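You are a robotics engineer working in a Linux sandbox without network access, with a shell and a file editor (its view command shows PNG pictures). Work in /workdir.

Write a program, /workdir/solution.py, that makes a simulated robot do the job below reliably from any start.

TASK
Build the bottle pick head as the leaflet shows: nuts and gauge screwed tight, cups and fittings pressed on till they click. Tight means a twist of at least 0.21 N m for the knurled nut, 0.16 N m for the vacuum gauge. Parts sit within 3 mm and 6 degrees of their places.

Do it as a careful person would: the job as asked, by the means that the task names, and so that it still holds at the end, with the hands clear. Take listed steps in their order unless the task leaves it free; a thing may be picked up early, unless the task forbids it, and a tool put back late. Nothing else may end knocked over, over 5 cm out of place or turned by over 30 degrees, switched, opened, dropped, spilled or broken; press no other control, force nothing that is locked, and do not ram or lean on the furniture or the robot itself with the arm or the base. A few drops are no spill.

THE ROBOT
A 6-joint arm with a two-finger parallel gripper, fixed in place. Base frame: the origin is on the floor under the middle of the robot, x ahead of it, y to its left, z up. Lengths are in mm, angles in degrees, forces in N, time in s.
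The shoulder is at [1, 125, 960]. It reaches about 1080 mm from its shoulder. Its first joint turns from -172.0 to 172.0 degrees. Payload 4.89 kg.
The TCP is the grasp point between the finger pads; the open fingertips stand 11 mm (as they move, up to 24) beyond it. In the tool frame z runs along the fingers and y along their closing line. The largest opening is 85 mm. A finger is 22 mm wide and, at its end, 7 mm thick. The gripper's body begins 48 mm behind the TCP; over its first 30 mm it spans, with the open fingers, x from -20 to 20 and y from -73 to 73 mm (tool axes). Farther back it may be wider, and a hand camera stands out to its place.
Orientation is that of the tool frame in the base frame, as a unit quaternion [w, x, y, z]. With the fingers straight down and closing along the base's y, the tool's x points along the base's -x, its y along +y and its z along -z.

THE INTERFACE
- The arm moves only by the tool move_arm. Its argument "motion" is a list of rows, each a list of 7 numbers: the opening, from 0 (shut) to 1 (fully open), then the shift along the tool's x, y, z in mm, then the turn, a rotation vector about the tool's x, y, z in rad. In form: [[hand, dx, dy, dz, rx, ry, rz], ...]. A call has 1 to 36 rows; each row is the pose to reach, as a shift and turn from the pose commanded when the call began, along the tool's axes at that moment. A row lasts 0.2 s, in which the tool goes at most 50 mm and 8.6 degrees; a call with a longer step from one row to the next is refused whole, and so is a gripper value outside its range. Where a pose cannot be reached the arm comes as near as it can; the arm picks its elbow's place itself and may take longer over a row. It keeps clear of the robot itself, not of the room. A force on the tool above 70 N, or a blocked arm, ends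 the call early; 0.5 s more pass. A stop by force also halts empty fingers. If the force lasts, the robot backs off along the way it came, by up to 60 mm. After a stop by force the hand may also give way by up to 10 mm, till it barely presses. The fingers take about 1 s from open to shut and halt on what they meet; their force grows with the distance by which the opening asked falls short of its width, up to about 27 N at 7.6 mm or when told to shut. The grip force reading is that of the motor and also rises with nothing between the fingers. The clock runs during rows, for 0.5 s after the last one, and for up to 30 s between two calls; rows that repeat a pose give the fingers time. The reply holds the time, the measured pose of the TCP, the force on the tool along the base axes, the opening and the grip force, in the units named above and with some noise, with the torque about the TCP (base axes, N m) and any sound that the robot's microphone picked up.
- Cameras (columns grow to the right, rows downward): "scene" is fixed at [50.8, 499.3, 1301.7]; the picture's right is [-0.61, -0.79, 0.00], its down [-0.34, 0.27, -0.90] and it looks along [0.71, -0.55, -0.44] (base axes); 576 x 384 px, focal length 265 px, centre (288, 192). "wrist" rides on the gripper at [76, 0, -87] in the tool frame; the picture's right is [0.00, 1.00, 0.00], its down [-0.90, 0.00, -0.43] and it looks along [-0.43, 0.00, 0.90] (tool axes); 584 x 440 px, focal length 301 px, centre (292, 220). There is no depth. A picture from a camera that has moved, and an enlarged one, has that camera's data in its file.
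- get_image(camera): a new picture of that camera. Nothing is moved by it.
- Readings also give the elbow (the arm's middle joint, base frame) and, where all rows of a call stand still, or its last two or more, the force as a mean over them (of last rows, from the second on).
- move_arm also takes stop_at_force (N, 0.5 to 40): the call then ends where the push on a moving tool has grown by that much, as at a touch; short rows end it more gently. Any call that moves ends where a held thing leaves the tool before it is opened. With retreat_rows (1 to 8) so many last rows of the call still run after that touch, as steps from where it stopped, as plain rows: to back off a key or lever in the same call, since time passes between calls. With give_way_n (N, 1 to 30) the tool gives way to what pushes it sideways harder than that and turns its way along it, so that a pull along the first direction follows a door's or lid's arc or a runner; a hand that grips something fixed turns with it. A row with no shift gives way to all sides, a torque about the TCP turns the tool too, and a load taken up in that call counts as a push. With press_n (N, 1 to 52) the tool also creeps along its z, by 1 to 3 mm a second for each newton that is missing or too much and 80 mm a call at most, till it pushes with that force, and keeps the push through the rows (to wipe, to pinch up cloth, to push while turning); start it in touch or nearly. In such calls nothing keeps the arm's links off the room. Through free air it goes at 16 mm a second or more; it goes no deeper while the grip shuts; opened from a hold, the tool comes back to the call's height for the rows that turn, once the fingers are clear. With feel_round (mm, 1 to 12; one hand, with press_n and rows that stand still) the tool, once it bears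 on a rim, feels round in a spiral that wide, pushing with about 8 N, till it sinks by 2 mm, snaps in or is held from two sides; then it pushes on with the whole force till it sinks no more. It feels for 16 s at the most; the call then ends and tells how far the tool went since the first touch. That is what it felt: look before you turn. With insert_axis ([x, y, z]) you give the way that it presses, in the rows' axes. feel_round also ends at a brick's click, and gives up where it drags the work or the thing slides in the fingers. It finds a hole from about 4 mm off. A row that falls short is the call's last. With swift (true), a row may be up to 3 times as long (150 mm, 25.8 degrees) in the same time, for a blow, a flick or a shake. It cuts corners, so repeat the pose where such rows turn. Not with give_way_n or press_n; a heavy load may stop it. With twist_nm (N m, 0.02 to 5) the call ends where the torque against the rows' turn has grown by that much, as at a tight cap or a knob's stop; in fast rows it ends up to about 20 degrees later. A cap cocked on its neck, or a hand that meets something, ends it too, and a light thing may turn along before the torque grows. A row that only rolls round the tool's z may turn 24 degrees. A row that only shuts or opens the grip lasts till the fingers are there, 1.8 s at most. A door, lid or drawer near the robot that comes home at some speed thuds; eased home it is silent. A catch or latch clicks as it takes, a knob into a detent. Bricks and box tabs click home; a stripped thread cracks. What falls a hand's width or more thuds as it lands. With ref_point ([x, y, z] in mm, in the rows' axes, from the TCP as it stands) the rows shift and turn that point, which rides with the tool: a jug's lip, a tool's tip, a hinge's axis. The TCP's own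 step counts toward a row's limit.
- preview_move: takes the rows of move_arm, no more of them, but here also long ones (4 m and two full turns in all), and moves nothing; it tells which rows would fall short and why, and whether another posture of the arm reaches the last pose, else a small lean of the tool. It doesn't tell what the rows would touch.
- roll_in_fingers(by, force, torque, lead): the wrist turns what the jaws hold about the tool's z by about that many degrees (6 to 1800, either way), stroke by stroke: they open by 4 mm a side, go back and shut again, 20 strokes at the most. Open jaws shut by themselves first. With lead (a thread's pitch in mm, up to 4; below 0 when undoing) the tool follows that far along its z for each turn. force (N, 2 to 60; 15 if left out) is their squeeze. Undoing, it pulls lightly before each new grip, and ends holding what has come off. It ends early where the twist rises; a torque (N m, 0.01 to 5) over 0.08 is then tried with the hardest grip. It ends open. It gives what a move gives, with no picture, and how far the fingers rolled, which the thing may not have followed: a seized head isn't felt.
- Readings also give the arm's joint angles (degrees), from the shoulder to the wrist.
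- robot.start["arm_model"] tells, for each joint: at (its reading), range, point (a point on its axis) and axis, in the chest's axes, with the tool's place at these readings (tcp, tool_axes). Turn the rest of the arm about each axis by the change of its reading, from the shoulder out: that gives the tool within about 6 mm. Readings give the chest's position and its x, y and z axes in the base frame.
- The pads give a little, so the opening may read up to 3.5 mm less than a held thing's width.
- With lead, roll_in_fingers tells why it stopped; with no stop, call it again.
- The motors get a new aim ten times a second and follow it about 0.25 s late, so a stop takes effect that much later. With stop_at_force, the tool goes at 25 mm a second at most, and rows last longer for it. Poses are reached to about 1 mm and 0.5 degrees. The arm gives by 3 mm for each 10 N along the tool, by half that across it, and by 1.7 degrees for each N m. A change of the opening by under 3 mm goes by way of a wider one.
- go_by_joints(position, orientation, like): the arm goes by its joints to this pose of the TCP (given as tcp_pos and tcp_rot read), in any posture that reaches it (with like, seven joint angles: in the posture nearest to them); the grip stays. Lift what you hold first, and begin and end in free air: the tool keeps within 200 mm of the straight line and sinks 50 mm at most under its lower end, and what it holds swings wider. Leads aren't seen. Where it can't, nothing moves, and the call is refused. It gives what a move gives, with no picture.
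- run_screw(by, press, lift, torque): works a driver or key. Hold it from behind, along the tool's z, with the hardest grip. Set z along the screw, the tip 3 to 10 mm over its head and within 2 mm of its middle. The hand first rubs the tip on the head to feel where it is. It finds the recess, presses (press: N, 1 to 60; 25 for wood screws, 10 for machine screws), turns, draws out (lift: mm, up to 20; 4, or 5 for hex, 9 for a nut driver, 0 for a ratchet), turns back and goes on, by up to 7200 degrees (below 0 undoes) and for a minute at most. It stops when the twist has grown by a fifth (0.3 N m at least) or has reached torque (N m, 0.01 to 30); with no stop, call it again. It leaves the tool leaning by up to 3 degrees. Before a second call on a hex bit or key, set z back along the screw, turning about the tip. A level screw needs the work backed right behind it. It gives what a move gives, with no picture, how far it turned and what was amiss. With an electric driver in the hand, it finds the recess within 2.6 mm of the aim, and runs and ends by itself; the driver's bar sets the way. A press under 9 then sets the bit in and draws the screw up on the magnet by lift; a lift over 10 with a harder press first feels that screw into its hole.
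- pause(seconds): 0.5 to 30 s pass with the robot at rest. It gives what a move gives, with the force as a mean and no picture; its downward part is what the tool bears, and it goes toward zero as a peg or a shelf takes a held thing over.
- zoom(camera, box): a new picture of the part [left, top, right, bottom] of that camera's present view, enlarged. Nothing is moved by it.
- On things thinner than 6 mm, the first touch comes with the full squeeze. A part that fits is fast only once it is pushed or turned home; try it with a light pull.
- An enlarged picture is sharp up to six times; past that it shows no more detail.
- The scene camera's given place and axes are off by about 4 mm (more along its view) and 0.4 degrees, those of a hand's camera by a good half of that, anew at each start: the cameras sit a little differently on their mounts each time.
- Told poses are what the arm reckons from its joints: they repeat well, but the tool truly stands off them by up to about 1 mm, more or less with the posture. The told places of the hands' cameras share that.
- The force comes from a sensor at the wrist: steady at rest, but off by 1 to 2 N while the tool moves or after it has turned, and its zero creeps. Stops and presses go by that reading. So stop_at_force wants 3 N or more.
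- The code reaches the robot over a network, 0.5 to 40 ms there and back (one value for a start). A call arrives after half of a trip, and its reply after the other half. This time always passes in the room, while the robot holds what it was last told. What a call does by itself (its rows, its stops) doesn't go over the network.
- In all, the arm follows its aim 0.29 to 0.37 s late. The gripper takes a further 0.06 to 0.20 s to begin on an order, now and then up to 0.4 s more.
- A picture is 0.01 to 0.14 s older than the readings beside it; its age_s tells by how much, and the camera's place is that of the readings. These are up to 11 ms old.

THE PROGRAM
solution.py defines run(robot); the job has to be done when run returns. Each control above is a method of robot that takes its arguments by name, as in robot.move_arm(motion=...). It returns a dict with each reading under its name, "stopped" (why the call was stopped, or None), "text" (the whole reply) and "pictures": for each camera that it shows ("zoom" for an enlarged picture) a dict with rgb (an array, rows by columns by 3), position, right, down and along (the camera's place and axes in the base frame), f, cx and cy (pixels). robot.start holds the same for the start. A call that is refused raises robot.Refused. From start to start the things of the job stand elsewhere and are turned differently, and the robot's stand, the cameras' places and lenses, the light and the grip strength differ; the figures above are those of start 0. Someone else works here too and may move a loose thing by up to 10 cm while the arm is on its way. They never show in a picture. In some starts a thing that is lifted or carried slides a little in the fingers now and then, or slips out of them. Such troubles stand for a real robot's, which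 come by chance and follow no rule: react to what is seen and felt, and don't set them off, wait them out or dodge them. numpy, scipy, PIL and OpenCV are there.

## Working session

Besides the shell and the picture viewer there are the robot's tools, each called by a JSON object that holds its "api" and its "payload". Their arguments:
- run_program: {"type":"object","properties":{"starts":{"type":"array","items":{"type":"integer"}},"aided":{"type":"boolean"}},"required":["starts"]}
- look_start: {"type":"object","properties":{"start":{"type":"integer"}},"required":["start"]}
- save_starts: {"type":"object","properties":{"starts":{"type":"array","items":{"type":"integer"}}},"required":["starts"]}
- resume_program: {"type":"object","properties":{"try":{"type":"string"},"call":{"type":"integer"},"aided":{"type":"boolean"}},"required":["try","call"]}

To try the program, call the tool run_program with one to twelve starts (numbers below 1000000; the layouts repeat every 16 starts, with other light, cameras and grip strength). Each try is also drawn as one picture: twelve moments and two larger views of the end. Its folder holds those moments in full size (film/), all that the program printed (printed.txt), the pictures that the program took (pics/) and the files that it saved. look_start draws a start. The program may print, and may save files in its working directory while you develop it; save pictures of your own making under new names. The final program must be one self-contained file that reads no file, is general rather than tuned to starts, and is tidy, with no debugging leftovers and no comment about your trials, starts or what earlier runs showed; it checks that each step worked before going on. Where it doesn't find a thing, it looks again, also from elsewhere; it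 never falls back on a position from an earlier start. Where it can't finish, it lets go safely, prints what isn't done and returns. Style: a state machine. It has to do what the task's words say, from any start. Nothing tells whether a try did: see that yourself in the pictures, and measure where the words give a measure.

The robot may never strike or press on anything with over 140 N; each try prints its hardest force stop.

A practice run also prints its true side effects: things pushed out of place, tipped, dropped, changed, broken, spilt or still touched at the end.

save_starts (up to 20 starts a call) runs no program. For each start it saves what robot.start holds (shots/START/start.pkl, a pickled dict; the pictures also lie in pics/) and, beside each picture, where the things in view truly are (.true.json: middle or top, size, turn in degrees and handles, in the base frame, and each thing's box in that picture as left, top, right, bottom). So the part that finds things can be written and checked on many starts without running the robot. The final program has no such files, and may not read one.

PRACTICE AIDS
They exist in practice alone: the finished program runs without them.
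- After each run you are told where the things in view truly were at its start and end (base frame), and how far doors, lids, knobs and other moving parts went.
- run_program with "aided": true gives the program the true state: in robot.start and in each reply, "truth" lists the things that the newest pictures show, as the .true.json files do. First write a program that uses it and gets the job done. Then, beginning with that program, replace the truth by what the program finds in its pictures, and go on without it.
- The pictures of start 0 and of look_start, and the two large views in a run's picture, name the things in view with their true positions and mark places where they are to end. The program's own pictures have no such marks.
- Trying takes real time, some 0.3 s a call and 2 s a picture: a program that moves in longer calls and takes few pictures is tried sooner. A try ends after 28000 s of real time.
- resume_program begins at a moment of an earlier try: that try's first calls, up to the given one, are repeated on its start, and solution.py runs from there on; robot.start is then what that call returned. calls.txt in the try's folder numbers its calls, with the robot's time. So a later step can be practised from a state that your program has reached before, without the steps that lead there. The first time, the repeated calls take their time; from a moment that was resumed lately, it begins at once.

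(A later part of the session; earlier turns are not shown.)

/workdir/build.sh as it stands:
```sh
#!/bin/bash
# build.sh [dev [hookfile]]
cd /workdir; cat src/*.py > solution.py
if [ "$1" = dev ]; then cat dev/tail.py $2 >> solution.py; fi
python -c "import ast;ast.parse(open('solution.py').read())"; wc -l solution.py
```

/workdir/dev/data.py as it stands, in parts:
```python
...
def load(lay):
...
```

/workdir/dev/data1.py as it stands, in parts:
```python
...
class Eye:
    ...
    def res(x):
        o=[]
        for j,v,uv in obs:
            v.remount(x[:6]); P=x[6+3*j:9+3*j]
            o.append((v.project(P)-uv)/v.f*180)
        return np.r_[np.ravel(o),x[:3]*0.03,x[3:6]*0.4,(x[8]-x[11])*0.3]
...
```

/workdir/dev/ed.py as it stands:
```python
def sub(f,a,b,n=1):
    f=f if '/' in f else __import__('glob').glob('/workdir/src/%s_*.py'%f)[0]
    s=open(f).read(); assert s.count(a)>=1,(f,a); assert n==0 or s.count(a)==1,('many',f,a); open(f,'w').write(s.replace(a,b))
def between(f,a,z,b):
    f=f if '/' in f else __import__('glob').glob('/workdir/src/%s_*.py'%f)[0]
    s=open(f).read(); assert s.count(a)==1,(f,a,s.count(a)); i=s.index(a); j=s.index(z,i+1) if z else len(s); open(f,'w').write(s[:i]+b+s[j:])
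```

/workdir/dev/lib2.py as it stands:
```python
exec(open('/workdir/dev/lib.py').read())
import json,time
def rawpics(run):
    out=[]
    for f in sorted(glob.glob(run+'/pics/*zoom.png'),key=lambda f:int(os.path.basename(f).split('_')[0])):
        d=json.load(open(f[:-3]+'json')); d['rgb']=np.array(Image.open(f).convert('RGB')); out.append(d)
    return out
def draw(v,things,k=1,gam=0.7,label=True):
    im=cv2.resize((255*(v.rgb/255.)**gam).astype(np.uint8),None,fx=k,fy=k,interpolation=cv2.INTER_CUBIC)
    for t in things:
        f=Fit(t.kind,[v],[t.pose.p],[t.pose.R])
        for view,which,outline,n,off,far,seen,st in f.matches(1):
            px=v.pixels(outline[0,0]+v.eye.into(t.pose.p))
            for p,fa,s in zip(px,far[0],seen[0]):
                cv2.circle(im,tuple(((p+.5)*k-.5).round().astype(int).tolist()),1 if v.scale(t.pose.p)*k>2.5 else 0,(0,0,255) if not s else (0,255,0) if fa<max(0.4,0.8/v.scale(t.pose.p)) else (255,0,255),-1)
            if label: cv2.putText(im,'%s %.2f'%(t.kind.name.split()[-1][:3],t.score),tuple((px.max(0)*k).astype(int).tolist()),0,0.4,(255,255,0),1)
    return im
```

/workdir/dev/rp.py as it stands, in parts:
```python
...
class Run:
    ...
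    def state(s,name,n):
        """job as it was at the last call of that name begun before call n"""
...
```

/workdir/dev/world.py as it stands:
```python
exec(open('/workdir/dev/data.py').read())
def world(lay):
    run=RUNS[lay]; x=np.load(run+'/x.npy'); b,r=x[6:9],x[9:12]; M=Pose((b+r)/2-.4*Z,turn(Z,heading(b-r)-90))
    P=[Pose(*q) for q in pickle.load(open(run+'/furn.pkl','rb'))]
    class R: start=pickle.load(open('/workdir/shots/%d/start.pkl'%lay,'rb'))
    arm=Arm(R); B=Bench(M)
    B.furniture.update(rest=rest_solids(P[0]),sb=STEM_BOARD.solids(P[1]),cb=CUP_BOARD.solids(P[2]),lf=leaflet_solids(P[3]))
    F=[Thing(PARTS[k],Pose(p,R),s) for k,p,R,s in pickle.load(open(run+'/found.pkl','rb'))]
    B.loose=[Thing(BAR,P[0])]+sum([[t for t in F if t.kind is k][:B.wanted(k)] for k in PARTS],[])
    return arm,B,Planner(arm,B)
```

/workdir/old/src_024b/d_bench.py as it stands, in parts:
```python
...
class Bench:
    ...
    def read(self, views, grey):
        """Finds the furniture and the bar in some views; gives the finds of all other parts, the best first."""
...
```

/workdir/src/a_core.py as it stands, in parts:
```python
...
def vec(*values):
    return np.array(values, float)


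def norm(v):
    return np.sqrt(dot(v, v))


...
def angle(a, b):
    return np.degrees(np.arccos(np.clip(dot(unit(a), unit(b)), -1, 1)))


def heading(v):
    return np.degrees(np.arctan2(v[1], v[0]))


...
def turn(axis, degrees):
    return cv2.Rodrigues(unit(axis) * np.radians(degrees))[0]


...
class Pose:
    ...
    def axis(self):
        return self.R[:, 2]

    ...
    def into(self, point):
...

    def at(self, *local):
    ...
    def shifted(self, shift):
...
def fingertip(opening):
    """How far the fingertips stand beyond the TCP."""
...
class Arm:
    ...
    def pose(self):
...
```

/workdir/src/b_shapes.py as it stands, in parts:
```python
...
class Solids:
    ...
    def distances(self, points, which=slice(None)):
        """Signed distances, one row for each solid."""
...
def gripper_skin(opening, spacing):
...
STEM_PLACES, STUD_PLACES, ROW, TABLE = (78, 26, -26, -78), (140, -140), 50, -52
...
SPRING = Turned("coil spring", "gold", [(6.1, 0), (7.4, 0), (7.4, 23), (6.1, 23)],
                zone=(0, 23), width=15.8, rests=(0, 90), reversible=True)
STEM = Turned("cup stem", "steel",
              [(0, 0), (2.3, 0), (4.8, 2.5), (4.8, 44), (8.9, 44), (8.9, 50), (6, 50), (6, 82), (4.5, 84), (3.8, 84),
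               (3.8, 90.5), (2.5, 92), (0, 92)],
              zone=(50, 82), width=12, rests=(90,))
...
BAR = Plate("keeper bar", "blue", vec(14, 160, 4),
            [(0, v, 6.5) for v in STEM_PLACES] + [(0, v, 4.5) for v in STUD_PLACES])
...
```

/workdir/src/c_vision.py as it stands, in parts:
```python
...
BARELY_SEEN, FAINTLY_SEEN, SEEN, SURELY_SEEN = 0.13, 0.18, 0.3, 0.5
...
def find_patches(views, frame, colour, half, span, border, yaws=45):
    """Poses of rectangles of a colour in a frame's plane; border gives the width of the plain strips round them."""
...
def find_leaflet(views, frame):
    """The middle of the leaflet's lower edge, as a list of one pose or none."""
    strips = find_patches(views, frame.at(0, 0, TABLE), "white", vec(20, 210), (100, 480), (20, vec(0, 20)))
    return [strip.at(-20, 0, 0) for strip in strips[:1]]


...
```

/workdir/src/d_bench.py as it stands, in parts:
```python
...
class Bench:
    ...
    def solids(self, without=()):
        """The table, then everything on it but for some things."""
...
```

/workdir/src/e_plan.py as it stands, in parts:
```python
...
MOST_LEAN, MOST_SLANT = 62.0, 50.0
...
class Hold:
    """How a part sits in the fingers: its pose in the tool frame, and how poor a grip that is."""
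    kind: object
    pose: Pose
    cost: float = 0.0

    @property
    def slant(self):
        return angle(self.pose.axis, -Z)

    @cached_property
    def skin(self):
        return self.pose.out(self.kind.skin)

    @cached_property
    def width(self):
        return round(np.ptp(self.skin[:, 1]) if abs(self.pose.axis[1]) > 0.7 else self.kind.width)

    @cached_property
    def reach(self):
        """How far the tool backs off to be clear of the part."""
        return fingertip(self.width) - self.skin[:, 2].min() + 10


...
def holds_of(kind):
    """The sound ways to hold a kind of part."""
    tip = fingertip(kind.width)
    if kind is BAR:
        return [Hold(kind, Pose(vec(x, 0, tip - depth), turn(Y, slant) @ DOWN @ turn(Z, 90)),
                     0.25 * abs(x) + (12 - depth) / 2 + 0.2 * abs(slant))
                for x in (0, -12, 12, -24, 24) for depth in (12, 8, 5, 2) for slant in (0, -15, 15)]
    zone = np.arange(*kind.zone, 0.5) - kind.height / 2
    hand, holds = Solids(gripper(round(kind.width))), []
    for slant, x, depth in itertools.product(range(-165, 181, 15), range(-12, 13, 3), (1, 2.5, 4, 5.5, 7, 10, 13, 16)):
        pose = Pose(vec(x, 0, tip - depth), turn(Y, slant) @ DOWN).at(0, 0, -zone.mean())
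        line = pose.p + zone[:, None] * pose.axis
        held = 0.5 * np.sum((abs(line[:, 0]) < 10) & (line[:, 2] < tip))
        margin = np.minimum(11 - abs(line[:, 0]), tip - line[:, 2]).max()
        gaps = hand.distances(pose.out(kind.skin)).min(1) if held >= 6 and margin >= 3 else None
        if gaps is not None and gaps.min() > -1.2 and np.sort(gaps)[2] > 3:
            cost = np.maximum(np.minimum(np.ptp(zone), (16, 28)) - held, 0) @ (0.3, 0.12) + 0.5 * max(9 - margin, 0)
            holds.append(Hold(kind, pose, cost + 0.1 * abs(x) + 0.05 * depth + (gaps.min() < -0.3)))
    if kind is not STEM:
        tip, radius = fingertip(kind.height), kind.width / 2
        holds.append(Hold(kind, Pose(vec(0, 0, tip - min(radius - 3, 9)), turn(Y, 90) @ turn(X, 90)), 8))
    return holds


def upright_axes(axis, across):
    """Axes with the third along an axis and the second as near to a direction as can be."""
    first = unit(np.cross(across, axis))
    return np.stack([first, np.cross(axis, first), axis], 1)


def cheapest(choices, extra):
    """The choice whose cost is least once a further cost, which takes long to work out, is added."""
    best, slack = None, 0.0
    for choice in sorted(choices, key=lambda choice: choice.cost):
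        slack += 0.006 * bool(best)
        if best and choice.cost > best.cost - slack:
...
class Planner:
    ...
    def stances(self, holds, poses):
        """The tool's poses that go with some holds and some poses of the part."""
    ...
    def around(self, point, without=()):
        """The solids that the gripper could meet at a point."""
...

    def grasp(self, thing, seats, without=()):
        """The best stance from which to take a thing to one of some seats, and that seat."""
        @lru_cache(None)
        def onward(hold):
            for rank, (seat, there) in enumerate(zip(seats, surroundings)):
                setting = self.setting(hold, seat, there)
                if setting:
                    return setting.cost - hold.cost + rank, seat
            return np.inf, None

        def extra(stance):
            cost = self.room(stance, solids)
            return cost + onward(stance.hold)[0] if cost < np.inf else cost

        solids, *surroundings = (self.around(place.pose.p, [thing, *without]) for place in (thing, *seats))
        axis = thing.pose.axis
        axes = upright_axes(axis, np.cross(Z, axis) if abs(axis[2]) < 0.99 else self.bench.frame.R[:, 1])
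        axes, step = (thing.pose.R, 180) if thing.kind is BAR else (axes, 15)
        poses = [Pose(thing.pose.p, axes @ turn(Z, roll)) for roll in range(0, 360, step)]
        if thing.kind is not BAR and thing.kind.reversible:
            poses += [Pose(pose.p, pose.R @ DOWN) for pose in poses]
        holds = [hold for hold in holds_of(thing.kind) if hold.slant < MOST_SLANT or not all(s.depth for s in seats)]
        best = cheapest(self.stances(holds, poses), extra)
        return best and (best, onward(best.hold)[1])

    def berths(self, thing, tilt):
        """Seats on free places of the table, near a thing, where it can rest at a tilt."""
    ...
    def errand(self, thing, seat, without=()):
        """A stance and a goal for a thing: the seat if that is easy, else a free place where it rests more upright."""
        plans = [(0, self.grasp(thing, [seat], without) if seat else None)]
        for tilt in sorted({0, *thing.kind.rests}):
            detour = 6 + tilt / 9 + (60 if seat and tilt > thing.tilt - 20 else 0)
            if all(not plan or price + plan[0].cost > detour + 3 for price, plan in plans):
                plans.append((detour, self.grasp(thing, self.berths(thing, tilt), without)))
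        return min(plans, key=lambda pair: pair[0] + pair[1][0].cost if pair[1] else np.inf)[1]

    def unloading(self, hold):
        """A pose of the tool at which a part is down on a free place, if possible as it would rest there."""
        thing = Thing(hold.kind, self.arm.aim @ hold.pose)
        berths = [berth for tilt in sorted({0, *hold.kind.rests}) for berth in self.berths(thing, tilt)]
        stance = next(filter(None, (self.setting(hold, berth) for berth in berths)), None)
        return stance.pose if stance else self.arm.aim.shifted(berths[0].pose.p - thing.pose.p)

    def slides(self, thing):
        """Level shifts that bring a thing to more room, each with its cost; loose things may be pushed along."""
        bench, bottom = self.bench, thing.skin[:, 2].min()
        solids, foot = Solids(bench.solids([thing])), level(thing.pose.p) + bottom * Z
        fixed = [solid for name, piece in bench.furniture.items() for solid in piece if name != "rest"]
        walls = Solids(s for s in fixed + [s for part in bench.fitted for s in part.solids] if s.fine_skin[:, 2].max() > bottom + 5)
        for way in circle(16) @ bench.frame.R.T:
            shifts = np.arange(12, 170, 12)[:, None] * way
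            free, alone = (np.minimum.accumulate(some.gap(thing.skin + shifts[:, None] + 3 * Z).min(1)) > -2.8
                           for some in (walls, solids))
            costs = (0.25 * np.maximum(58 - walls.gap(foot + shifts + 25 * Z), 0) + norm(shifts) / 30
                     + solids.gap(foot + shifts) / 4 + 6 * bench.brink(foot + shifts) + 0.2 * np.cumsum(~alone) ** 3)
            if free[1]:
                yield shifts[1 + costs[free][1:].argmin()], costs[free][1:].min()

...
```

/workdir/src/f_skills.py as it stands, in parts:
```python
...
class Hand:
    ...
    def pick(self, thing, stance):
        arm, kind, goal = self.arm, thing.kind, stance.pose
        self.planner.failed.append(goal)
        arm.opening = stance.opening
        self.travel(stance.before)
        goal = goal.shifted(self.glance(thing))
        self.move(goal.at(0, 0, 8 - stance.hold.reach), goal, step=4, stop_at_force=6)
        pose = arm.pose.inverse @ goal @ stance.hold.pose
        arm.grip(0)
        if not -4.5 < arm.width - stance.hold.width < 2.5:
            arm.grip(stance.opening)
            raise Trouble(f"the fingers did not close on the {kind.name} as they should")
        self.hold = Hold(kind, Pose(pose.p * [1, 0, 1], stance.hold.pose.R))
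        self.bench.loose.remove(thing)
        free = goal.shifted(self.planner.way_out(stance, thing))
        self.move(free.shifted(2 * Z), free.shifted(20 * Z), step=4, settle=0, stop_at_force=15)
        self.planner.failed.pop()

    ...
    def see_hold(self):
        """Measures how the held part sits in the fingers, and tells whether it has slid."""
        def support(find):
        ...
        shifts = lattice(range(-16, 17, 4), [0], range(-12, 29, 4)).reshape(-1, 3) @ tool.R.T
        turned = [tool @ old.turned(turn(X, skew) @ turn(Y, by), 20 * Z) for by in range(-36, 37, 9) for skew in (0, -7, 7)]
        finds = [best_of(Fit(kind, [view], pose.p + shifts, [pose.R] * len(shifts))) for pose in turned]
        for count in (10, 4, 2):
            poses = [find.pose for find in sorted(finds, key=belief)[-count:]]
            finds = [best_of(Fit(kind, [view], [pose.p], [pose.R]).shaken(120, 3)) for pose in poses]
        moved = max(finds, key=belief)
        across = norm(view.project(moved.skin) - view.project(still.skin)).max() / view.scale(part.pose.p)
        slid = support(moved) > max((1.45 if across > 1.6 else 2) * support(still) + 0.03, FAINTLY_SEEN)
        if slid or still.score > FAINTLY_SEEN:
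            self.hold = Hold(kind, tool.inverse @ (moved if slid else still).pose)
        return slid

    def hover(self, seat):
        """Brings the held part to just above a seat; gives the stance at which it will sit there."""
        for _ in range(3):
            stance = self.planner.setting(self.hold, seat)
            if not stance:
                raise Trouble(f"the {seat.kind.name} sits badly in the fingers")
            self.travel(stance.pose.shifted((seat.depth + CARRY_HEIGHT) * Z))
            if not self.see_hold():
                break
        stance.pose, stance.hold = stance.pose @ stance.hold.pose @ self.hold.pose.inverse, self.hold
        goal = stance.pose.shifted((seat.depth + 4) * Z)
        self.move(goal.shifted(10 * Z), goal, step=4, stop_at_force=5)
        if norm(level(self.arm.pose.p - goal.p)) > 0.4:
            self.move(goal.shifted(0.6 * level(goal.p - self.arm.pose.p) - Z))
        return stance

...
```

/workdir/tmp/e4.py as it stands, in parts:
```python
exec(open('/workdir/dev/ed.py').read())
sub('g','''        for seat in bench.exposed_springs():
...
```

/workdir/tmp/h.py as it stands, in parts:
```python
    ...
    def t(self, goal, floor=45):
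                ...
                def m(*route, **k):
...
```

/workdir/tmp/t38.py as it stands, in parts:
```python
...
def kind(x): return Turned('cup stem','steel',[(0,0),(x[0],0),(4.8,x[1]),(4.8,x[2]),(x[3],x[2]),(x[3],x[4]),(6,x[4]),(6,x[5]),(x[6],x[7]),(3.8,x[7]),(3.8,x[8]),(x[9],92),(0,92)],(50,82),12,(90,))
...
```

View /workdir/tmp/m.png

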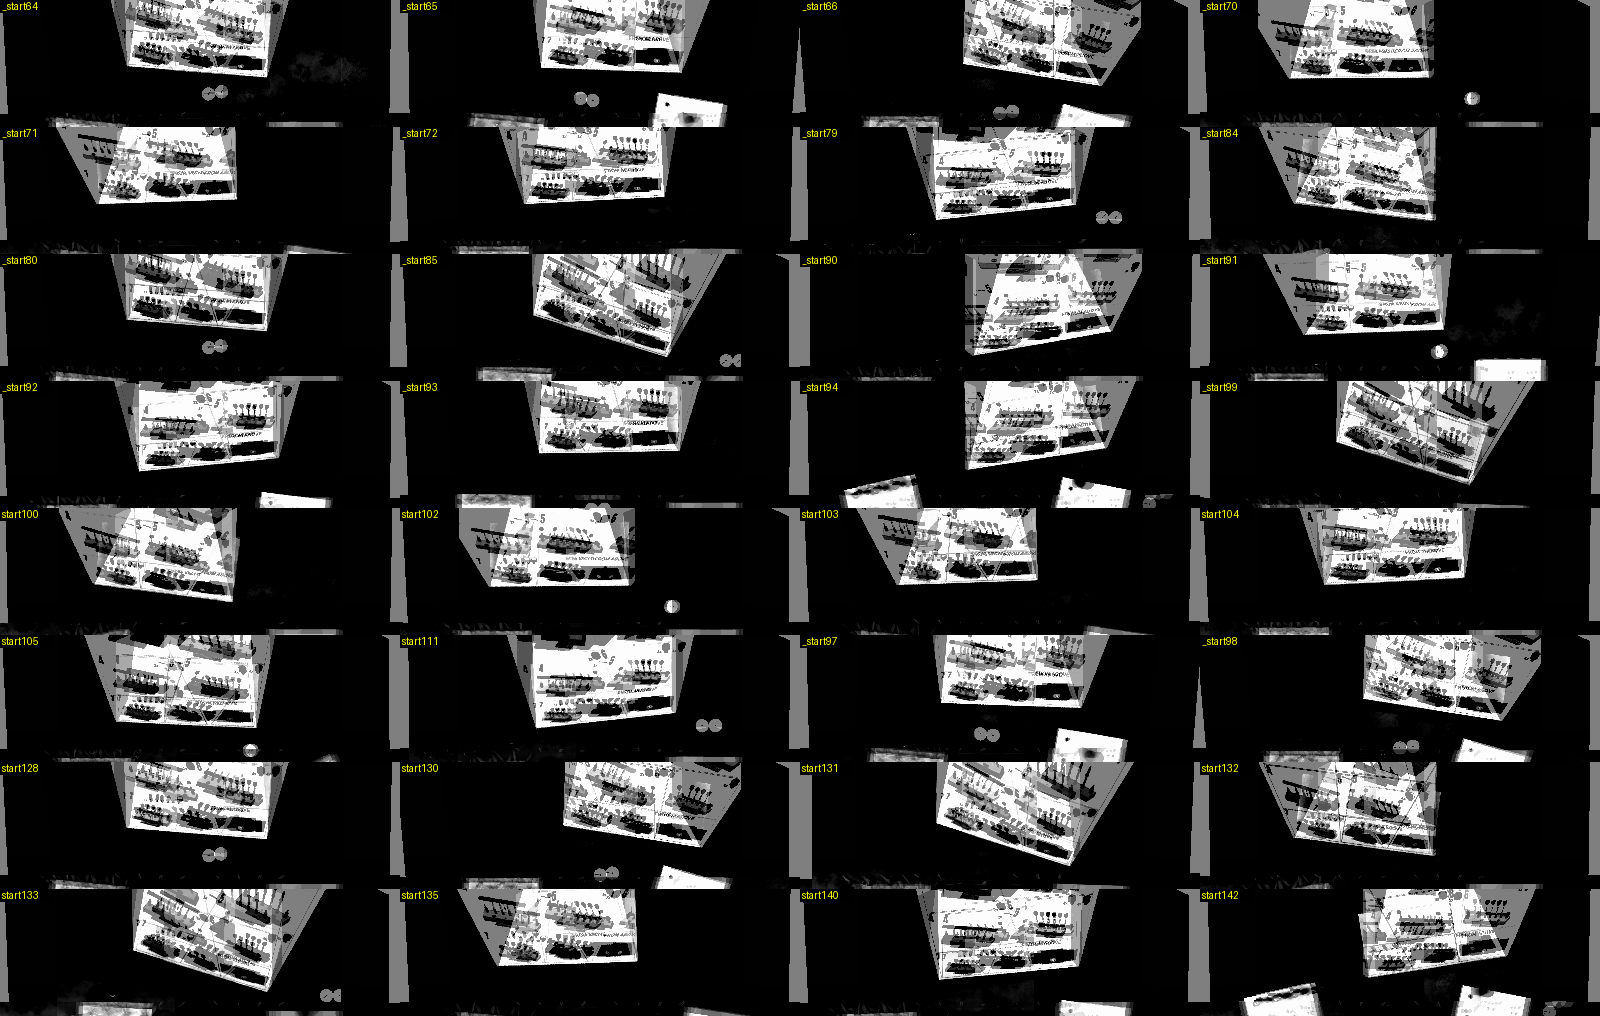

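```bash
cd /workdir && cat dev/ed.py && python - <<'E'
exec(open('dev/ed.py').read())
sub('c','''    """The middle of the leaflet's lower edge, as a list of one pose or none."""
    strips = find_patches(views, frame.at(0, 0, TABLE), "white", vec(20, 210), (100, 480), (20, vec(0, 20)))
    return [strip.at(-20, 0, 0) for strip in strips[:1]]''','''    """The middle of the leaflet's lower edge, told by its blank margin, as a list of one pose or none."""
    strips = find_patches(views, frame.at(0, 0, TABLE), "white", vec(5, 210), (100, 480), (vec(36, 15), vec(0, 15)))
    return [strip.at(-5, 0, 0) for strip in strips[:1]]''')
E
cat > tmp/t62.py <<'E'
exec(open('/workdir/dev/rp.py').read())
out=pickle.load(open('tmp/leaf.pkl','rb')); ims=[]; res=[]
for d,p in out.items():
    plan_view=lambda *a: p
    f=find_leaflet([],Pose(0*Z)); im=np.dstack([(127*(p[::-1,::-1]+1)).astype(np.uint8)]*3).copy()
    for f in f:
        res.append((int(d.split('start')[1])%16,f.p[:2].round().tolist(),round(heading(f.R[:,0]),1)))
        cv2.line(im,*[(int((597-p[1])/3),int((478-p[0])/3)) for p in f.out([[0,-210,0],[0,210,0]])],(255,0,0),1)
    ims.append(im)
print(len(res),sorted(res))
E
python tmp/t62.py
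```

```text
def sub(f,a,b,n=1):
    f=f if '/' in f else __import__('glob').glob('/workdir/src/%s_*.py'%f)[0]
    s=open(f).read(); assert s.count(a)>=1,(f,a); assert n==0 or s.count(a)==1,('many',f,a); open(f,'w').write(s.replace(a,b))
def between(f,a,z,b):
    f=f if '/' in f else __import__('glob').glob('/workdir/src/%s_*.py'%f)[0]
    s=open(f).read(); assert s.count(a)==1,(f,a,s.count(a)); i=s.index(a); j=s.index(z,i+1) if z else len(s); open(f,'w').write(s[:i]+b+s[j:])
32 [(0, [266.0, 6.0], np.float64(-4.5)), (0, [266.0, 9.0], np.float64(-4.5)), (0, [266.0, 12.0], np.float64(-4.5)), (1, [269.0, -39.0], np.float64(-1.5)), (1, [269.0, -33.0], np.float64(-1.5)), (2, [254.0, -104.0], np.float64(-9.0)), (2, [257.0, -92.0], np.float64(-9.0)), (2, [257.0, -92.0], np.float64(-9.0)), (3, [230.0, -13.0], np.float64(-18.0)), (3, [233.0, -10.0], np.float64(-18.0)), (4, [227.0, 115.0], np.float64(-7.5)), (4, [227.0, 115.0], np.float64(-7.5)), (4, [227.0, 118.0], np.float64(-7.5)), (5, [233.0, -5.0], np.float64(-16.5)), (5, [233.0, -5.0], np.float64(-16.5)), (6, [245.0, 120.0], np.float64(0.0)), (6, [245.0, 120.0], np.float64(0.0)), (7, [257.0, 93.0], np.float64(1.5)), (7, [257.0, 93.0], np.float64(1.5)), (7, [257.0, 96.0], np.float64(1.5)), (8, [260.0, 12.0], np.float64(3.0)), (8, [260.0, 15.0], np.float64(3.0)), (9, [212.0, 36.0], np.float64(-1.5)), (10, [212.0, -130.0], np.float64(10.5)), (11, [245.0, 78.0], np.float64(1.5)), (12, [227.0, -25.0], np.float64(6.0)), (12, [230.0, -34.0], np.float64(6.0)), (13, [266.0, -27.0], np.float64(1.5)), (14, [245.0, -109.0], np.float64(9.0)), (14, [248.0, -118.0], np.float64(9.0)), (15, [224.0, -22.0], np.float64(6.0)), (15, [224.0, -19.0], np.float64(6.0))]
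```

```bash
cd /workdir && python - <<'E'
exec(open('dev/ed.py').read())
sub('e','''    @cached_property
    def skin(self):
        return self.pose.out(self.kind.skin)

    @cached_property
    def width(self):
        return round(np.ptp(self.skin[:, 1]) if abs(self.pose.axis[1]) > 0.7 else self.kind.width)
''','''    @property
    def askew(self):
        """Whether the pads bear on the part's ends or rims; it may then turn as they close."""
        return abs(self.pose.axis[1]) > 0.3

    @cached_property
    def skin(self):
        return self.pose.out(self.kind.skin)

    @cached_property
    def width(self):
        return round(np.ptp(self.skin[:, 1]) if self.askew else self.kind.width)
''')
sub('e','''    if kind is not STEM:
        tip, radius = fingertip(kind.height), kind.width / 2
        holds.append(Hold(kind, Pose(vec(0, 0, tip - min(radius - 3, 9)), turn(Y, 90) @ turn(X, 90)), 8))
    return holds
''','''    return holds


@lru_cache(None)
def makeshifts_of(kind):
    """Ways to hold a short part askew, which do for bringing it out of a tight place."""
    holds, depth = [], min(kind.width / 2 - 3, 9)
    for skew, slant, x in itertools.product(range(0, 360, 18), (0, -20, 20, -45, 45), (0, -3, 3, -6, 6)):
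        hold = Hold(kind, Pose(np.zeros(3), turn(Y, slant) @ turn(Z, skew) @ turn(Y, 90)))
        if hold.askew and kind not in (STEM, BAR):
            cost = 8 + 0.4 * abs(x) + 3 * abs(np.sin(np.radians(2 * skew)))
            holds.append(Hold(kind, hold.pose.shifted(vec(x, 0, fingertip(hold.width) - depth)), cost))
    return holds
''')
sub('e','''    def grasp(self, thing, seats, without=()):''','''    def grasp(self, thing, seats, without=(), choice=holds_of):''')
sub('e','''for hold in holds_of(thing.kind) if hold.slant < MOST_SLANT''','''for hold in choice(thing.kind) if hold.slant < MOST_SLANT''')
sub('e','''    def unloading(self, hold):''','''    def rescue(self, thing):
        """A stance and a free place for a thing that can only be taken askew."""
        return self.grasp(thing, self.berths(thing, thing.tilt), choice=makeshifts_of)

    def unloading(self, hold):''')
E
cat > tmp/t63.py <<'E'
exec(open('/workdir/dev/rp.py').read())
for s,n in [(128,132),(128,160),(128,190),(142,613),(142,639),(142,670),(142,700)]:
    job,a,k=Run(s).state('Job.plan',n); t=job.thing; B=job.bench; t0=time.time()
    e=job.planner.errand(t,job.seat); t1=time.time(); r=job.planner.rescue(t)
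    print(s,n,t.kind.name,B.frame.into(t.pose.p).round(),round(t.tilt),round(heading(t.pose.axis@B.frame.R)),'errand',bool(e),'%.0fs'%(t1-t0),r and ('cost %.1f lean %.0f'%(r[0].cost,angle(r[0].pose.axis,-Z)),r[0].hold.pose.p.round(1),r[0].hold.pose.axis.round(2),(r[0].pose.R[:,1]@B.frame.R).round(2),r[0].hold.width,r[0].opening),'%.0fs'%(time.time()-t1))
E
python tmp/t63.py
```

```text
128 132 coil spring [-44. -44. -44.] 89 67 errand False 4s None 1s
128 160 coil spring [-43. -28. -44.] 83 -110 errand False 5s None 1s
128 190 coil spring [-43. -28. -45.] 83 -110 errand False 5s None 1s
142 613 blue air fitting [-52.  56. -43.] 91 78 errand False 5s ('cost 12.8 lean 1', array([-3. ,  0. , 17.6]), array([0., 1., 0.]), array([ 0.21,  0.98, -0.01]), 36, 49) 1s
142 639 blue air fitting [-26. 147. -43.] 91 -53 errand False 4s None 1s
142 670 blue air fitting [-26. 147. -43.] 91 -53 errand False 4s None 1s
142 700 blue air fitting [-26. 147. -43.] 91 -53 errand False 5s None 1s
```

```bash
cd /workdir && cat > tmp/t64.py <<'E'
exec(open('/workdir/dev/rp.py').read())
job,a,k=Run(128).state('Job.plan',132); t=job.thing; B=job.bench; P=job.planner
S=P.around(t.pose.p,[t]); axis=t.pose.axis; axes=upright_axes(axis,np.cross(Z,axis))
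res=[]
for st in P.stances(makeshifts_of(t.kind),[Pose(t.pose.p,axes@turn(Z,r)) for r in range(0,360,15)]):
    d=S.distances(st.pose.out(gripper_skin(st.hold.width+7,8))).min(1); d2=S.distances(st.pose.out(gripper_skin(st.hold.width,8))).min(1); d=np.minimum(d,d2)
    res.append((d.min(),st,d))
res.sort(key=lambda r:-r[0])
for g,st,d in res[:8]:
    print(round(g,1),'lean',round(angle(st.pose.axis,-Z)),st.hold.pose.p.round(1),(st.pose.R[:,1]@B.frame.R).round(2),st.hold.width,[(B.frame.into(S.solids[i].pose.p).round().tolist(),round(float(d[i]),1)) for i in d.argsort()[:3]])
E
python tmp/t64.py
```

```text
-0.7 lean 9 [-3.   0.  19.1] [ 0.1   0.99 -0.1 ] 26 [([27.0, 0.0, -15.0], -0.7), ([-63.0, -22.0, -39.0], -0.6), ([29.0, 0.0, -52.0], 0.1)]
-0.7 lean 9 [ 3.   0.  19.1] [-0.1  -0.99  0.1 ] 26 [([27.0, 0.0, -15.0], -0.7), ([-63.0, -22.0, -39.0], -0.6), ([29.0, 0.0, -52.0], 0.1)]
-1.2 lean 11 [-3.   0.  19.1] [0.18 0.96 0.19] 26 [([100.0, 0.0, -152.0], -1.2), ([29.0, 0.0, -52.0], -0.7), ([-63.0, -22.0, -39.0], -0.2)]
-1.2 lean 11 [ 3.   0.  19.1] [-0.18 -0.96 -0.19] 26 [([100.0, 0.0, -152.0], -1.2), ([29.0, 0.0, -52.0], -0.7), ([-63.0, -22.0, -39.0], -0.2)]
-1.2 lean 1 [-3.   0.  19.1] [ 0.09  1.   -0.02] 26 [([-63.0, -21.0, -27.0], -1.2), ([-63.0, -22.0, -39.0], -0.6), ([29.0, 0.0, -52.0], 0.7)]
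-1.2 lean 1 [ 3.   0.  19.1] [-0.09 -1.    0.02] 26 [([-63.0, -21.0, -27.0], -1.2), ([-63.0, -22.0, -39.0], -0.6), ([29.0, 0.0, -52.0], 0.7)]
-1.5 lean 12 [-6.   0.  19.1] [0.13 0.98 0.13] 26 [([-63.0, -21.0, -27.0], -1.5), ([-63.0, -22.0, -47.0], -0.4), ([100.0, 0.0, -152.0], -0.3)]
-1.5 lean 12 [ 6.   0.  19.1] [-0.13 -0.98 -0.13] 26 [([-63.0, -21.0, -27.0], -1.5), ([-63.0, -22.0, -47.0], -0.4), ([100.0, 0.0, -152.0], -0.3)]
```

```bash
cd /workdir && python - <<'E'
exec(open('dev/ed.py').read())
sub('e','''    @property
    def askew(self):
        """Whether the pads bear on the part's ends or rims; it may then turn as they close."""
        return abs(self.pose.axis[1]) > 0.3

''','')
sub('e','''    pose: Pose
    cost: float = 0.0

    @property
    def slant''','''    pose: Pose
    cost: float = 0.0
    askew: bool = False  # the pads bear on its ends or rims, and it may turn as they close

    @property
    def slant''')
between('e','''    holds, depth = [], min(kind.width / 2 - 3, 9)''','''def upright_axes''','''    holds, depth = [], min(kind.width / 2 - 3, 9)
    skews = () if kind in (STEM, BAR) else (*range(18, 180, 18), *range(198, 360, 18))
    for skew, slant, x in itertools.product(skews, (0, -20, 20, -45, 45), (0, -3, 3, -6, 6)):
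        axes = turn(Y, slant) @ turn(Z, skew) @ turn(Y, 90)
        place = vec(x, 0, fingertip(np.ptp(kind.skin @ axes[1])) - depth)
        holds.append(Hold(kind, Pose(place, axes), 0.4 * abs(x) + 3 * abs(np.sin(np.radians(2 * skew))), askew=True))
    return holds


''')
between('e','''    def rescue(self, thing):''','''    def unloading''','')
sub('e','''        return min(plans, key=lambda pair: pair[0] + pair[1][0].cost if pair[1] else np.inf)[1]
''','''        best = min(plans, key=lambda pair: pair[0] + pair[1][0].cost if pair[1] else np.inf)[1]
        return best or self.grasp(thing, self.berths(thing, thing.tilt), without, makeshifts_of)
''')
sub('f','''        if not -4.5 < arm.width - stance.hold.width < 2.5:
''','''        if not (6 if hold.askew else hold.width - 4.5) < arm.width < hold.width + 2.5:
''')
sub('f','''        arm, kind, goal = self.arm, thing.kind, stance.pose
''','''        arm, kind, goal, hold = self.arm, thing.kind, stance.pose, stance.hold
''')
sub('f','''8 - stance.hold.reach), goal''','''8 - hold.reach), goal''')
sub('f','''@ goal @ stance.hold.pose
''','''@ goal @ hold.pose
''')
sub('f','''Pose(pose.p * [1, 0, 1], stance.hold.pose.R))''','''Pose(pose.p * [1, 0, 1], hold.pose.R), askew=hold.askew)''')
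sub('f','''            if not self.see_hold():
''','''            if self.hold.askew or not self.see_hold():
''')
E
sed -i 's/e=job.planner.errand(t,job.seat); t1=time.time(); r=job.planner.rescue(t)/e=job.planner.errand(t,job.seat); t1=time.time(); r=e or job.planner.errand(t,job.seat,[o for o in B.loose if o is not t and o.kind is not BAR])/' tmp/t63.py; python tmp/t63.py; cat tmp/par.sh
```

```text
128 132 coil spring [-44. -44. -44.] 89 67 errand False 6s ('cost 11.4 lean 1', array([-6. ,  0. , 19.1]), array([ 0.31, -0.95,  0.  ]), array([ 0.09,  1.  , -0.02]), 26, 39) 5s
128 160 coil spring [-43. -28. -44.] 83 -110 errand False 6s None 4s
128 190 coil spring [-43. -28. -45.] 83 -110 errand False 4s None 3s
142 613 blue air fitting [-52.  56. -43.] 91 78 errand True 8s ('cost 4.8 lean 1', array([-3. ,  0. , 17.6]), array([0., 1., 0.]), array([ 0.21,  0.98, -0.01]), 36, 49) 0s
142 639 blue air fitting [-26. 147. -43.] 91 -53 errand False 5s None 7s
142 670 blue air fitting [-26. 147. -43.] 91 -53 errand False 7s None 7s
142 700 blue air fitting [-26. 147. -43.] 91 -53 errand False 5s None 5s
#!/bin/bash
# usage: par.sh script args...  (splits args over two processes)
s=$1; shift; a=("$@"); n=$(( (${#a[@]}+1)/2 ))
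export OMP_NUM_THREADS=1 OPENBLAS_NUM_THREADS=1
python $s "${a[@]:0:$n}" > tmp/o1 2>&1 & python $s "${a[@]:$n}" > tmp/o2 2>&1; wait; cat tmp/o1 tmp/o2
```

```bash
cd /workdir && python - <<'E'
exec(open('dev/ed.py').read())
between('e','''    holds, depth = [], min(kind.width / 2 - 3, 9)''','''def upright_axes''','''    holds, skews = [], () if kind in (STEM, BAR) else (*range(18, 180, 18), *range(198, 360, 18))
    for skew, slant, x in itertools.product(skews, (0, -20, 20, -45, 45), (0, -3, 3, -6, 6)):
        axes = turn(Y, slant) @ turn(Z, skew) @ turn(Y, 90)
        tips, cost = vec(x, 0, fingertip(np.ptp(kind.skin @ axes[1]))), 0.4 * abs(x) + min(skew % 90, -skew % 90) / 12
        holds.append(Hold(kind, Pose(tips - min(kind.width / 2 - 3, 9) * Z, axes), cost, askew=True))
        if abs(axes[1, 2]) > 0.9 and abs(x) < 6:
            holds.append(Hold(kind, Pose(tips + 2.5 * Z, axes), cost + 7, askew=True))
    return holds


''')
E
python tmp/t63.py; time bash tmp/par.sh tmp/t22.py $(seq 0 239) > tmp/plan240.txt; grep -c SHOVE tmp/plan240.txt; grep -E "FAIL|LOOP" tmp/plan240.txt | cut -c1-200
```

```text
128 132 coil spring [-44. -44. -44.] 89 67 errand True 6s ('cost 13.9 lean 6', array([ 3. ,  0. , 26.5]), array([ 0.29, -0.95, -0.11]), array([0.1 , 0.99, 0.06]), 26, 39) 0s
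128 160 coil spring [-43. -28. -44.] 83 -110 errand True 4s ('cost 14.5 lean 4', array([ 0. ,  0. , 26.5]), array([-0.29,  0.95,  0.11]), array([ 0.05,  1.  , -0.04]), 26, 39) 0s
128 190 coil spring [-43. -28. -45.] 83 -110 errand True 4s ('cost 16.8 lean 19', array([ 3. ,  0. , 26.5]), array([-0.29,  0.95,  0.11]), array([ 0.02,  0.99, -0.12]), 26, 39) 0s
142 613 blue air fitting [-52.  56. -43.] 91 78 errand True 6s ('cost 4.8 lean 1', array([-3. ,  0. , 17.6]), array([0., 1., 0.]), array([ 0.21,  0.98, -0.01]), 36, 49) 0s
142 639 blue air fitting [-26. 147. -43.] 91 -53 errand False 5s None 5s
142 670 blue air fitting [-26. 147. -43.] 91 -53 errand False 6s None 6s
142 700 blue air fitting [-26. 147. -43.] 91 -53 errand False 5s None 4s
Still running in the background as job /tmp/bash_jobs.1000/80d1ff5a1e36 (pid 25426).
```

```bash
cd /workdir && cat tmp/t54.py; cat tmp/b57.sh; cat tmp/t57.py; cat tmp/t44.py; grep -h "slid=True" -B3 runs/029_start140/log.txt | cut -c1-170
```

```text
# see_hold against truth
exec(open('/workdir/dev/rp.py').read())
tot=0
for s in sys.argv[1:]:
    R=Run(s)
    for nm,n,_ in R.snaps:
        if nm=='Hand.see_hold' and not (s=='85' and 340<n<460):
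            job,a,k=R.state(nm,n); h0=job.hand.hold; w=job.arm.width
            T=[t for t in R.rec[n][2].get('truth') or [] if t['name']==h0.kind.name]
            tool=job.arm.pose; p0=Thing(h0.kind,tool@h0.pose)
            T=[t for t in T if norm(t['centre']-p0.pose.p)<40]
            if not T: continue
            t=min(T,key=lambda t:norm(t['centre']-p0.pose.p)); tt=min(t['tilt'],180-t['tilt']) if h0.kind.reversible else t['tilt']; tot+=1
            bad0=norm(t['centre']-p0.pose.p)>2.3 or abs(tt-p0.tilt)>3.5
            if not bad0 and not os.environ.get('ALL'): continue
            sl=job.hand.see_hold(); p1=Thing(h0.kind,R.views[0].tool@job.hand.hold.pose)
            bad=norm(t['centre']-p1.pose.p)>2.3 or abs(tt-p1.tilt)>3.5
            if sl or norm(t["centre"]-p1.pose.p)>4.5 or abs(tt-p1.tilt)>6: print(s,n,h0.kind.name.split()[-1],'w',w,'true change',((t['centre']-p0.pose.p)@tool.R).round(),'%.0f->%.0f'%(p0.tilt,tt),'SLID' if sl else '','err',((t['centre']-p1.pose.p)@tool.R).round(),'%.0f'%(p1.tilt-tt),'<<<' if bad else '',flush=True)
print(tot)
rm -f tmp/t57_*.pkl; tmp/par.sh tmp/t57.py 65 66 70 72 79 90 91 93
python - <<'F'
import pickle,glob,numpy as np
D={}
for f in glob.glob('tmp/t57_*.pkl'):
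    for k,v in pickle.load(open(f,'rb')).items(): D.setdefault(k,[]).extend(v)
for k,v in D.items():
    v=np.array(v,float); print('%8s n=%2d'%(k,len(v)),*['| lat>1.5:%2d lat>3:%2d ax>2.5:%2d ang>6:%2d slid:%2d'%((e[:,0]>1.5).sum(),(e[:,0]>3).sum(),(e[:,1]>2.5).sum(),(e[:,2]>6).sum(),e[:,3].sum()) for e in (v[:,0],v[:,1])])
F
# see_hold with displaced priors: t57.py runs...
exec(open('/workdir/dev/rp.py').read())
import collections
st=collections.defaultdict(list); t0=time.time(); ims=[]
for s in sys.argv[1:]:
    R=Run(s); log=open(R.dir+'/log.txt').read().split('\n'); seen=collections.Counter()
    for nm,n,_ in R.snaps:
        if nm=='Hand.see_hold':
            job,a,k=R.state(nm,n); h0=job.hand.hold; K=h0.kind
            i=next(i for i,l in enumerate(log) if ' #%d '%(n+1) in l and 'hold slid' in l)
            if 'slid=True' in log[i] or 'PLAN' not in log[i-1] or not any('lower True' in l for l in log[i:i+4]) or K is BAR or os.environ.get('K','') not in K.name: continue
            seen[K]+=1
            if seen[K]>2 and h0.slant<10: continue
            rng=np.random.default_rng(n); a=rng.uniform(-110,110); d=rng.uniform(6,15)*vec(np.sin(np.radians(a)),0,np.cos(np.radians(a)))
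            errs=[]
            for disp in (1,0):
                job,a,k=R.state(nm,n)
                job.hand.hold=Hold(K,h0.pose.turned(turn(Y,disp*rng.uniform(-10,10)),20*Z).shifted(-d*disp))
                sl=job.hand.see_hold(); h=job.hand.hold.pose
                e=h0.pose.into(h.out(-K.height/2*Z*np.sign(h.axis@h0.pose.axis)))+K.height/2*Z
                if disp and norm(e[:2])>2: v=R.views[0]; ims.append([draw(v,[refit(Thing(K,v.tool@q),[v],(.3,.3,.3,.5,.5,.5))])[30:410,150:470] for q in (h0.pose,h)])
                errs.append((norm(e[:2]),abs(e[2]),min(angle(h.axis,h0.pose.axis),angle(-h.axis,h0.pose.axis)),sl))
            st[K.name.split()[-1]].append(errs)
            if os.environ.get('V') and (errs[0][0]>2 or errs[1][0]>2): print(s,n,K.name,d.round(),np.round(errs,1).tolist())
pickle.dump(dict(st),open('tmp/t57_%s.pkl'%sys.argv[1],'wb')); print('%.0fs'%(time.time()-t0))
if ims and os.environ.get('K'): mont(sum(ims[:6],[]),'tmp/m.png',6,.8)
exec(open('/workdir/dev/rp.py').read())
ims=[]
for a in sys.argv[1:]:
    s,n=map(int,a.split(':')); R=Run(s); job,a,k=R.state('see_hold',n); F=[]; _r=refit
    def refit(*a,**k): F.append(_r(*a,**k)); return F[-1]
    print(job.hand.hold.pose.p,job.hand.see_hold(),[round(float(f.score),2) for f in F]); refit=_r; v=R.views[0]
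    ims+=[draw(v,F[:1]),draw(v,[Thing(F[0].kind,v.tool@job.hand.hold.pose)])]
mont([i[20:420,130:450] for i in ims],'tmp/m.png',6,.8)
  298 #139    examine spring [50.  26.   8.3] tilt 0 s0.00 -> [-0.1  0.3  0.2] tilt 1 s0.61 
  306 #143    examine spring [102.6 161.  -39.3] tilt 1 s0.68 -> [ 0.2 -0.2  0.5] tilt 0 s0.67 
  306 #143 PLAN spring [102.8 160.8 -38.8] tilt 0 s0.67 cost 1.7 lean 0 hold [ 0.   0.  20.3] slant 0 open 29 -> SEAT 
  324 #150    hold slid=True [-3.2 -0.3 24.7] slant 7.1 | still s0.41 
```

```bash
cd /workdir && grep -c SHOVE tmp/plan240.txt; grep -E "FAIL|LOOP" tmp/plan240.txt | cut -c1-170; python tmp/t44.py 140:149; python - <<'E'
exec(open('/workdir/dev/rp.py').read())
im=np.array(Image.open('tmp/m.png')); Image.fromarray(cv2.resize(im[:,:520],None,fx=2.5,fy=2.5,interpolation=cv2.INTER_CUBIC)).save('tmp/m.png')
E
```

```text
22
45 blue air fitting [42.  5. 54.] tilt 180 ax -134: (clear) FAIL 15s
87 knurled nut [ 76. -74. -37.] tilt 180 ax 68: (clear) FAIL 13s
97 coil spring [ 32. 155. -44.] tilt 90 ax -91: (clear) FAIL 9s
99 vacuum gauge [100.  13. -38.] tilt 54 ax -68: (clear) SHOVE[ -0. -24.]/22/12(1s) (clear) SHOVE[ -0. -24.]/22/12(2s) (clear) FAIL 78s
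105 coil spring [  85. -113.  -45.] tilt 90 ax 29: (clear) SHOVE[-22.   9.]/22/18(1s) (clear) FAIL 23s
115 knurled nut [  68. -111.   14.] tilt 90 ax 54: (clear) SHOVE[ -0. -24.]/40/17(1s) (clear) FAIL 19s
138 knurled nut [ 32. -97.   7.] tilt 180 ax -147: (clear) SHOVE[ -0. -24.]/40/17(1s) (clear) SHOVE[ 9. 22.]/40/17(1s) (clear) FAIL 38s
141 cup stem [ 95. 121. -42.] tilt 96 ax -140: (clear) SHOVE[-0. 24.]/0/12(1s) (clear) SHOVE[-17. -17.]/0/16(2s) (clear) SHOVE[-22.  -9.]/0/17(2s) (clear) FAIL 16s
167 suction cup [  92. -129.  -38.] tilt 58 ax 136: (clear) FAIL 15s
185 coil spring [ 39. 164. -44.] tilt 90 ax 65: (clear) FAIL 9s
198 cup stem [ 55. 169. -42.] tilt 96 ax -176: (clear) FAIL 6s
210 coil spring [ 72. 165. -45.] tilt 90 ax -156: (clear) FAIL 14s
227 cup stem [ 79. 123. -42.] tilt 96 ax 120: (clear) SHOVE[ -0. -24.]/22/17(3s) (clear) SHOVE[-17.  17.]/22/18(2s) (clear) FAIL 14s
232 knurled nut [65.  3.  7.] tilt 180 ax 100: (clear) FAIL 11s
239 suction cup [ 276. -348.  -38.] tilt 58 ax 45: (clear) FAIL 11s
[-0.16 -0.   20.38] True [0.41]
```

View /workdir/tmp/m.png

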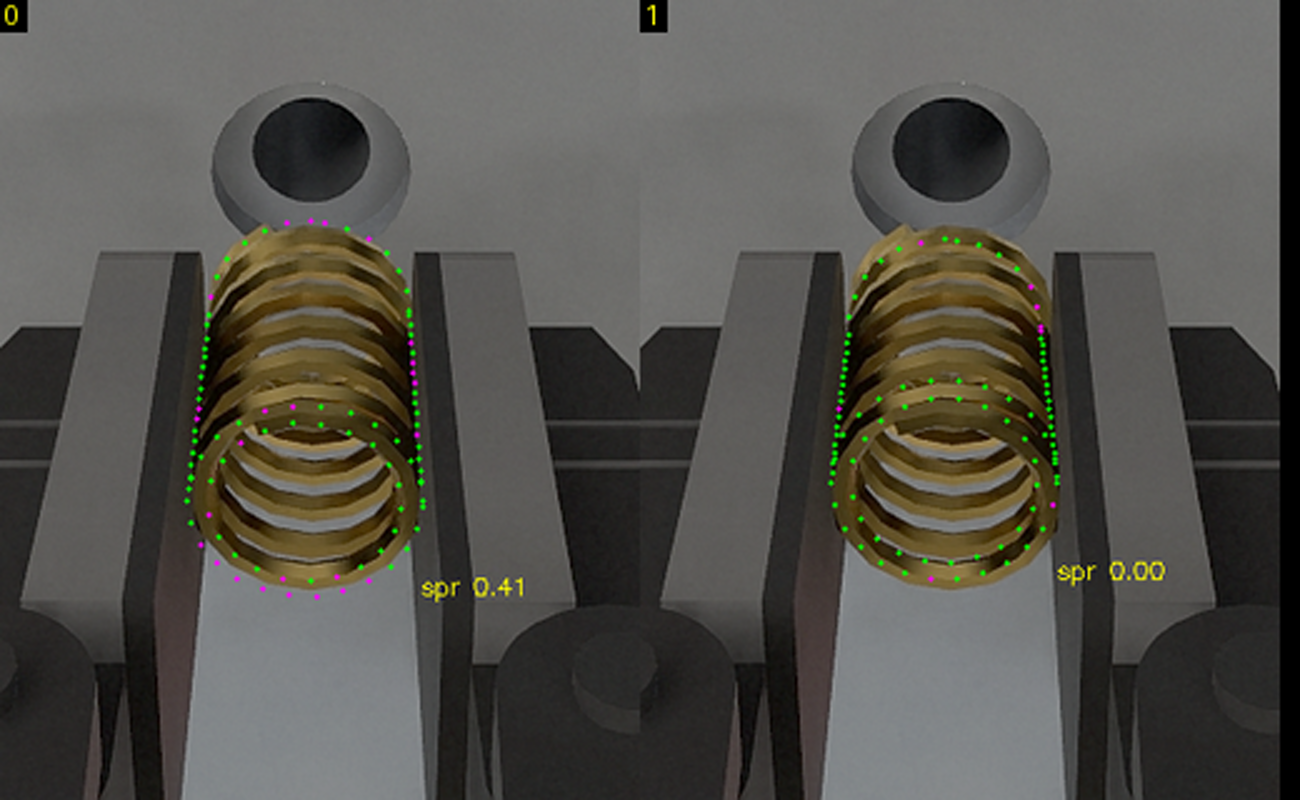

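```bash
cd /workdir && python - <<'E'
exec(open('dev/ed.py').read())
sub('f','''        slid = support(moved) > max((1.45 if across > 1.6 else 2) * support(still) + 0.03, FAINTLY_SEEN)
''','''        odds = 1.45 if across > (3.2 if kind is SPRING else 1.6) else 2
        slid = support(moved) > max(odds * support(still) + 0.03, FAINTLY_SEEN)
''')
sub('e','''+ norm(shifts) / 30
''','''+ norm(shifts) / 22
''')
E
./build.sh dev; cp -r src old/src_1040; df -h . | tail -1
```

```text
2161 solution.py
/dev/vda        252G  8.9G   73G  11% /
```

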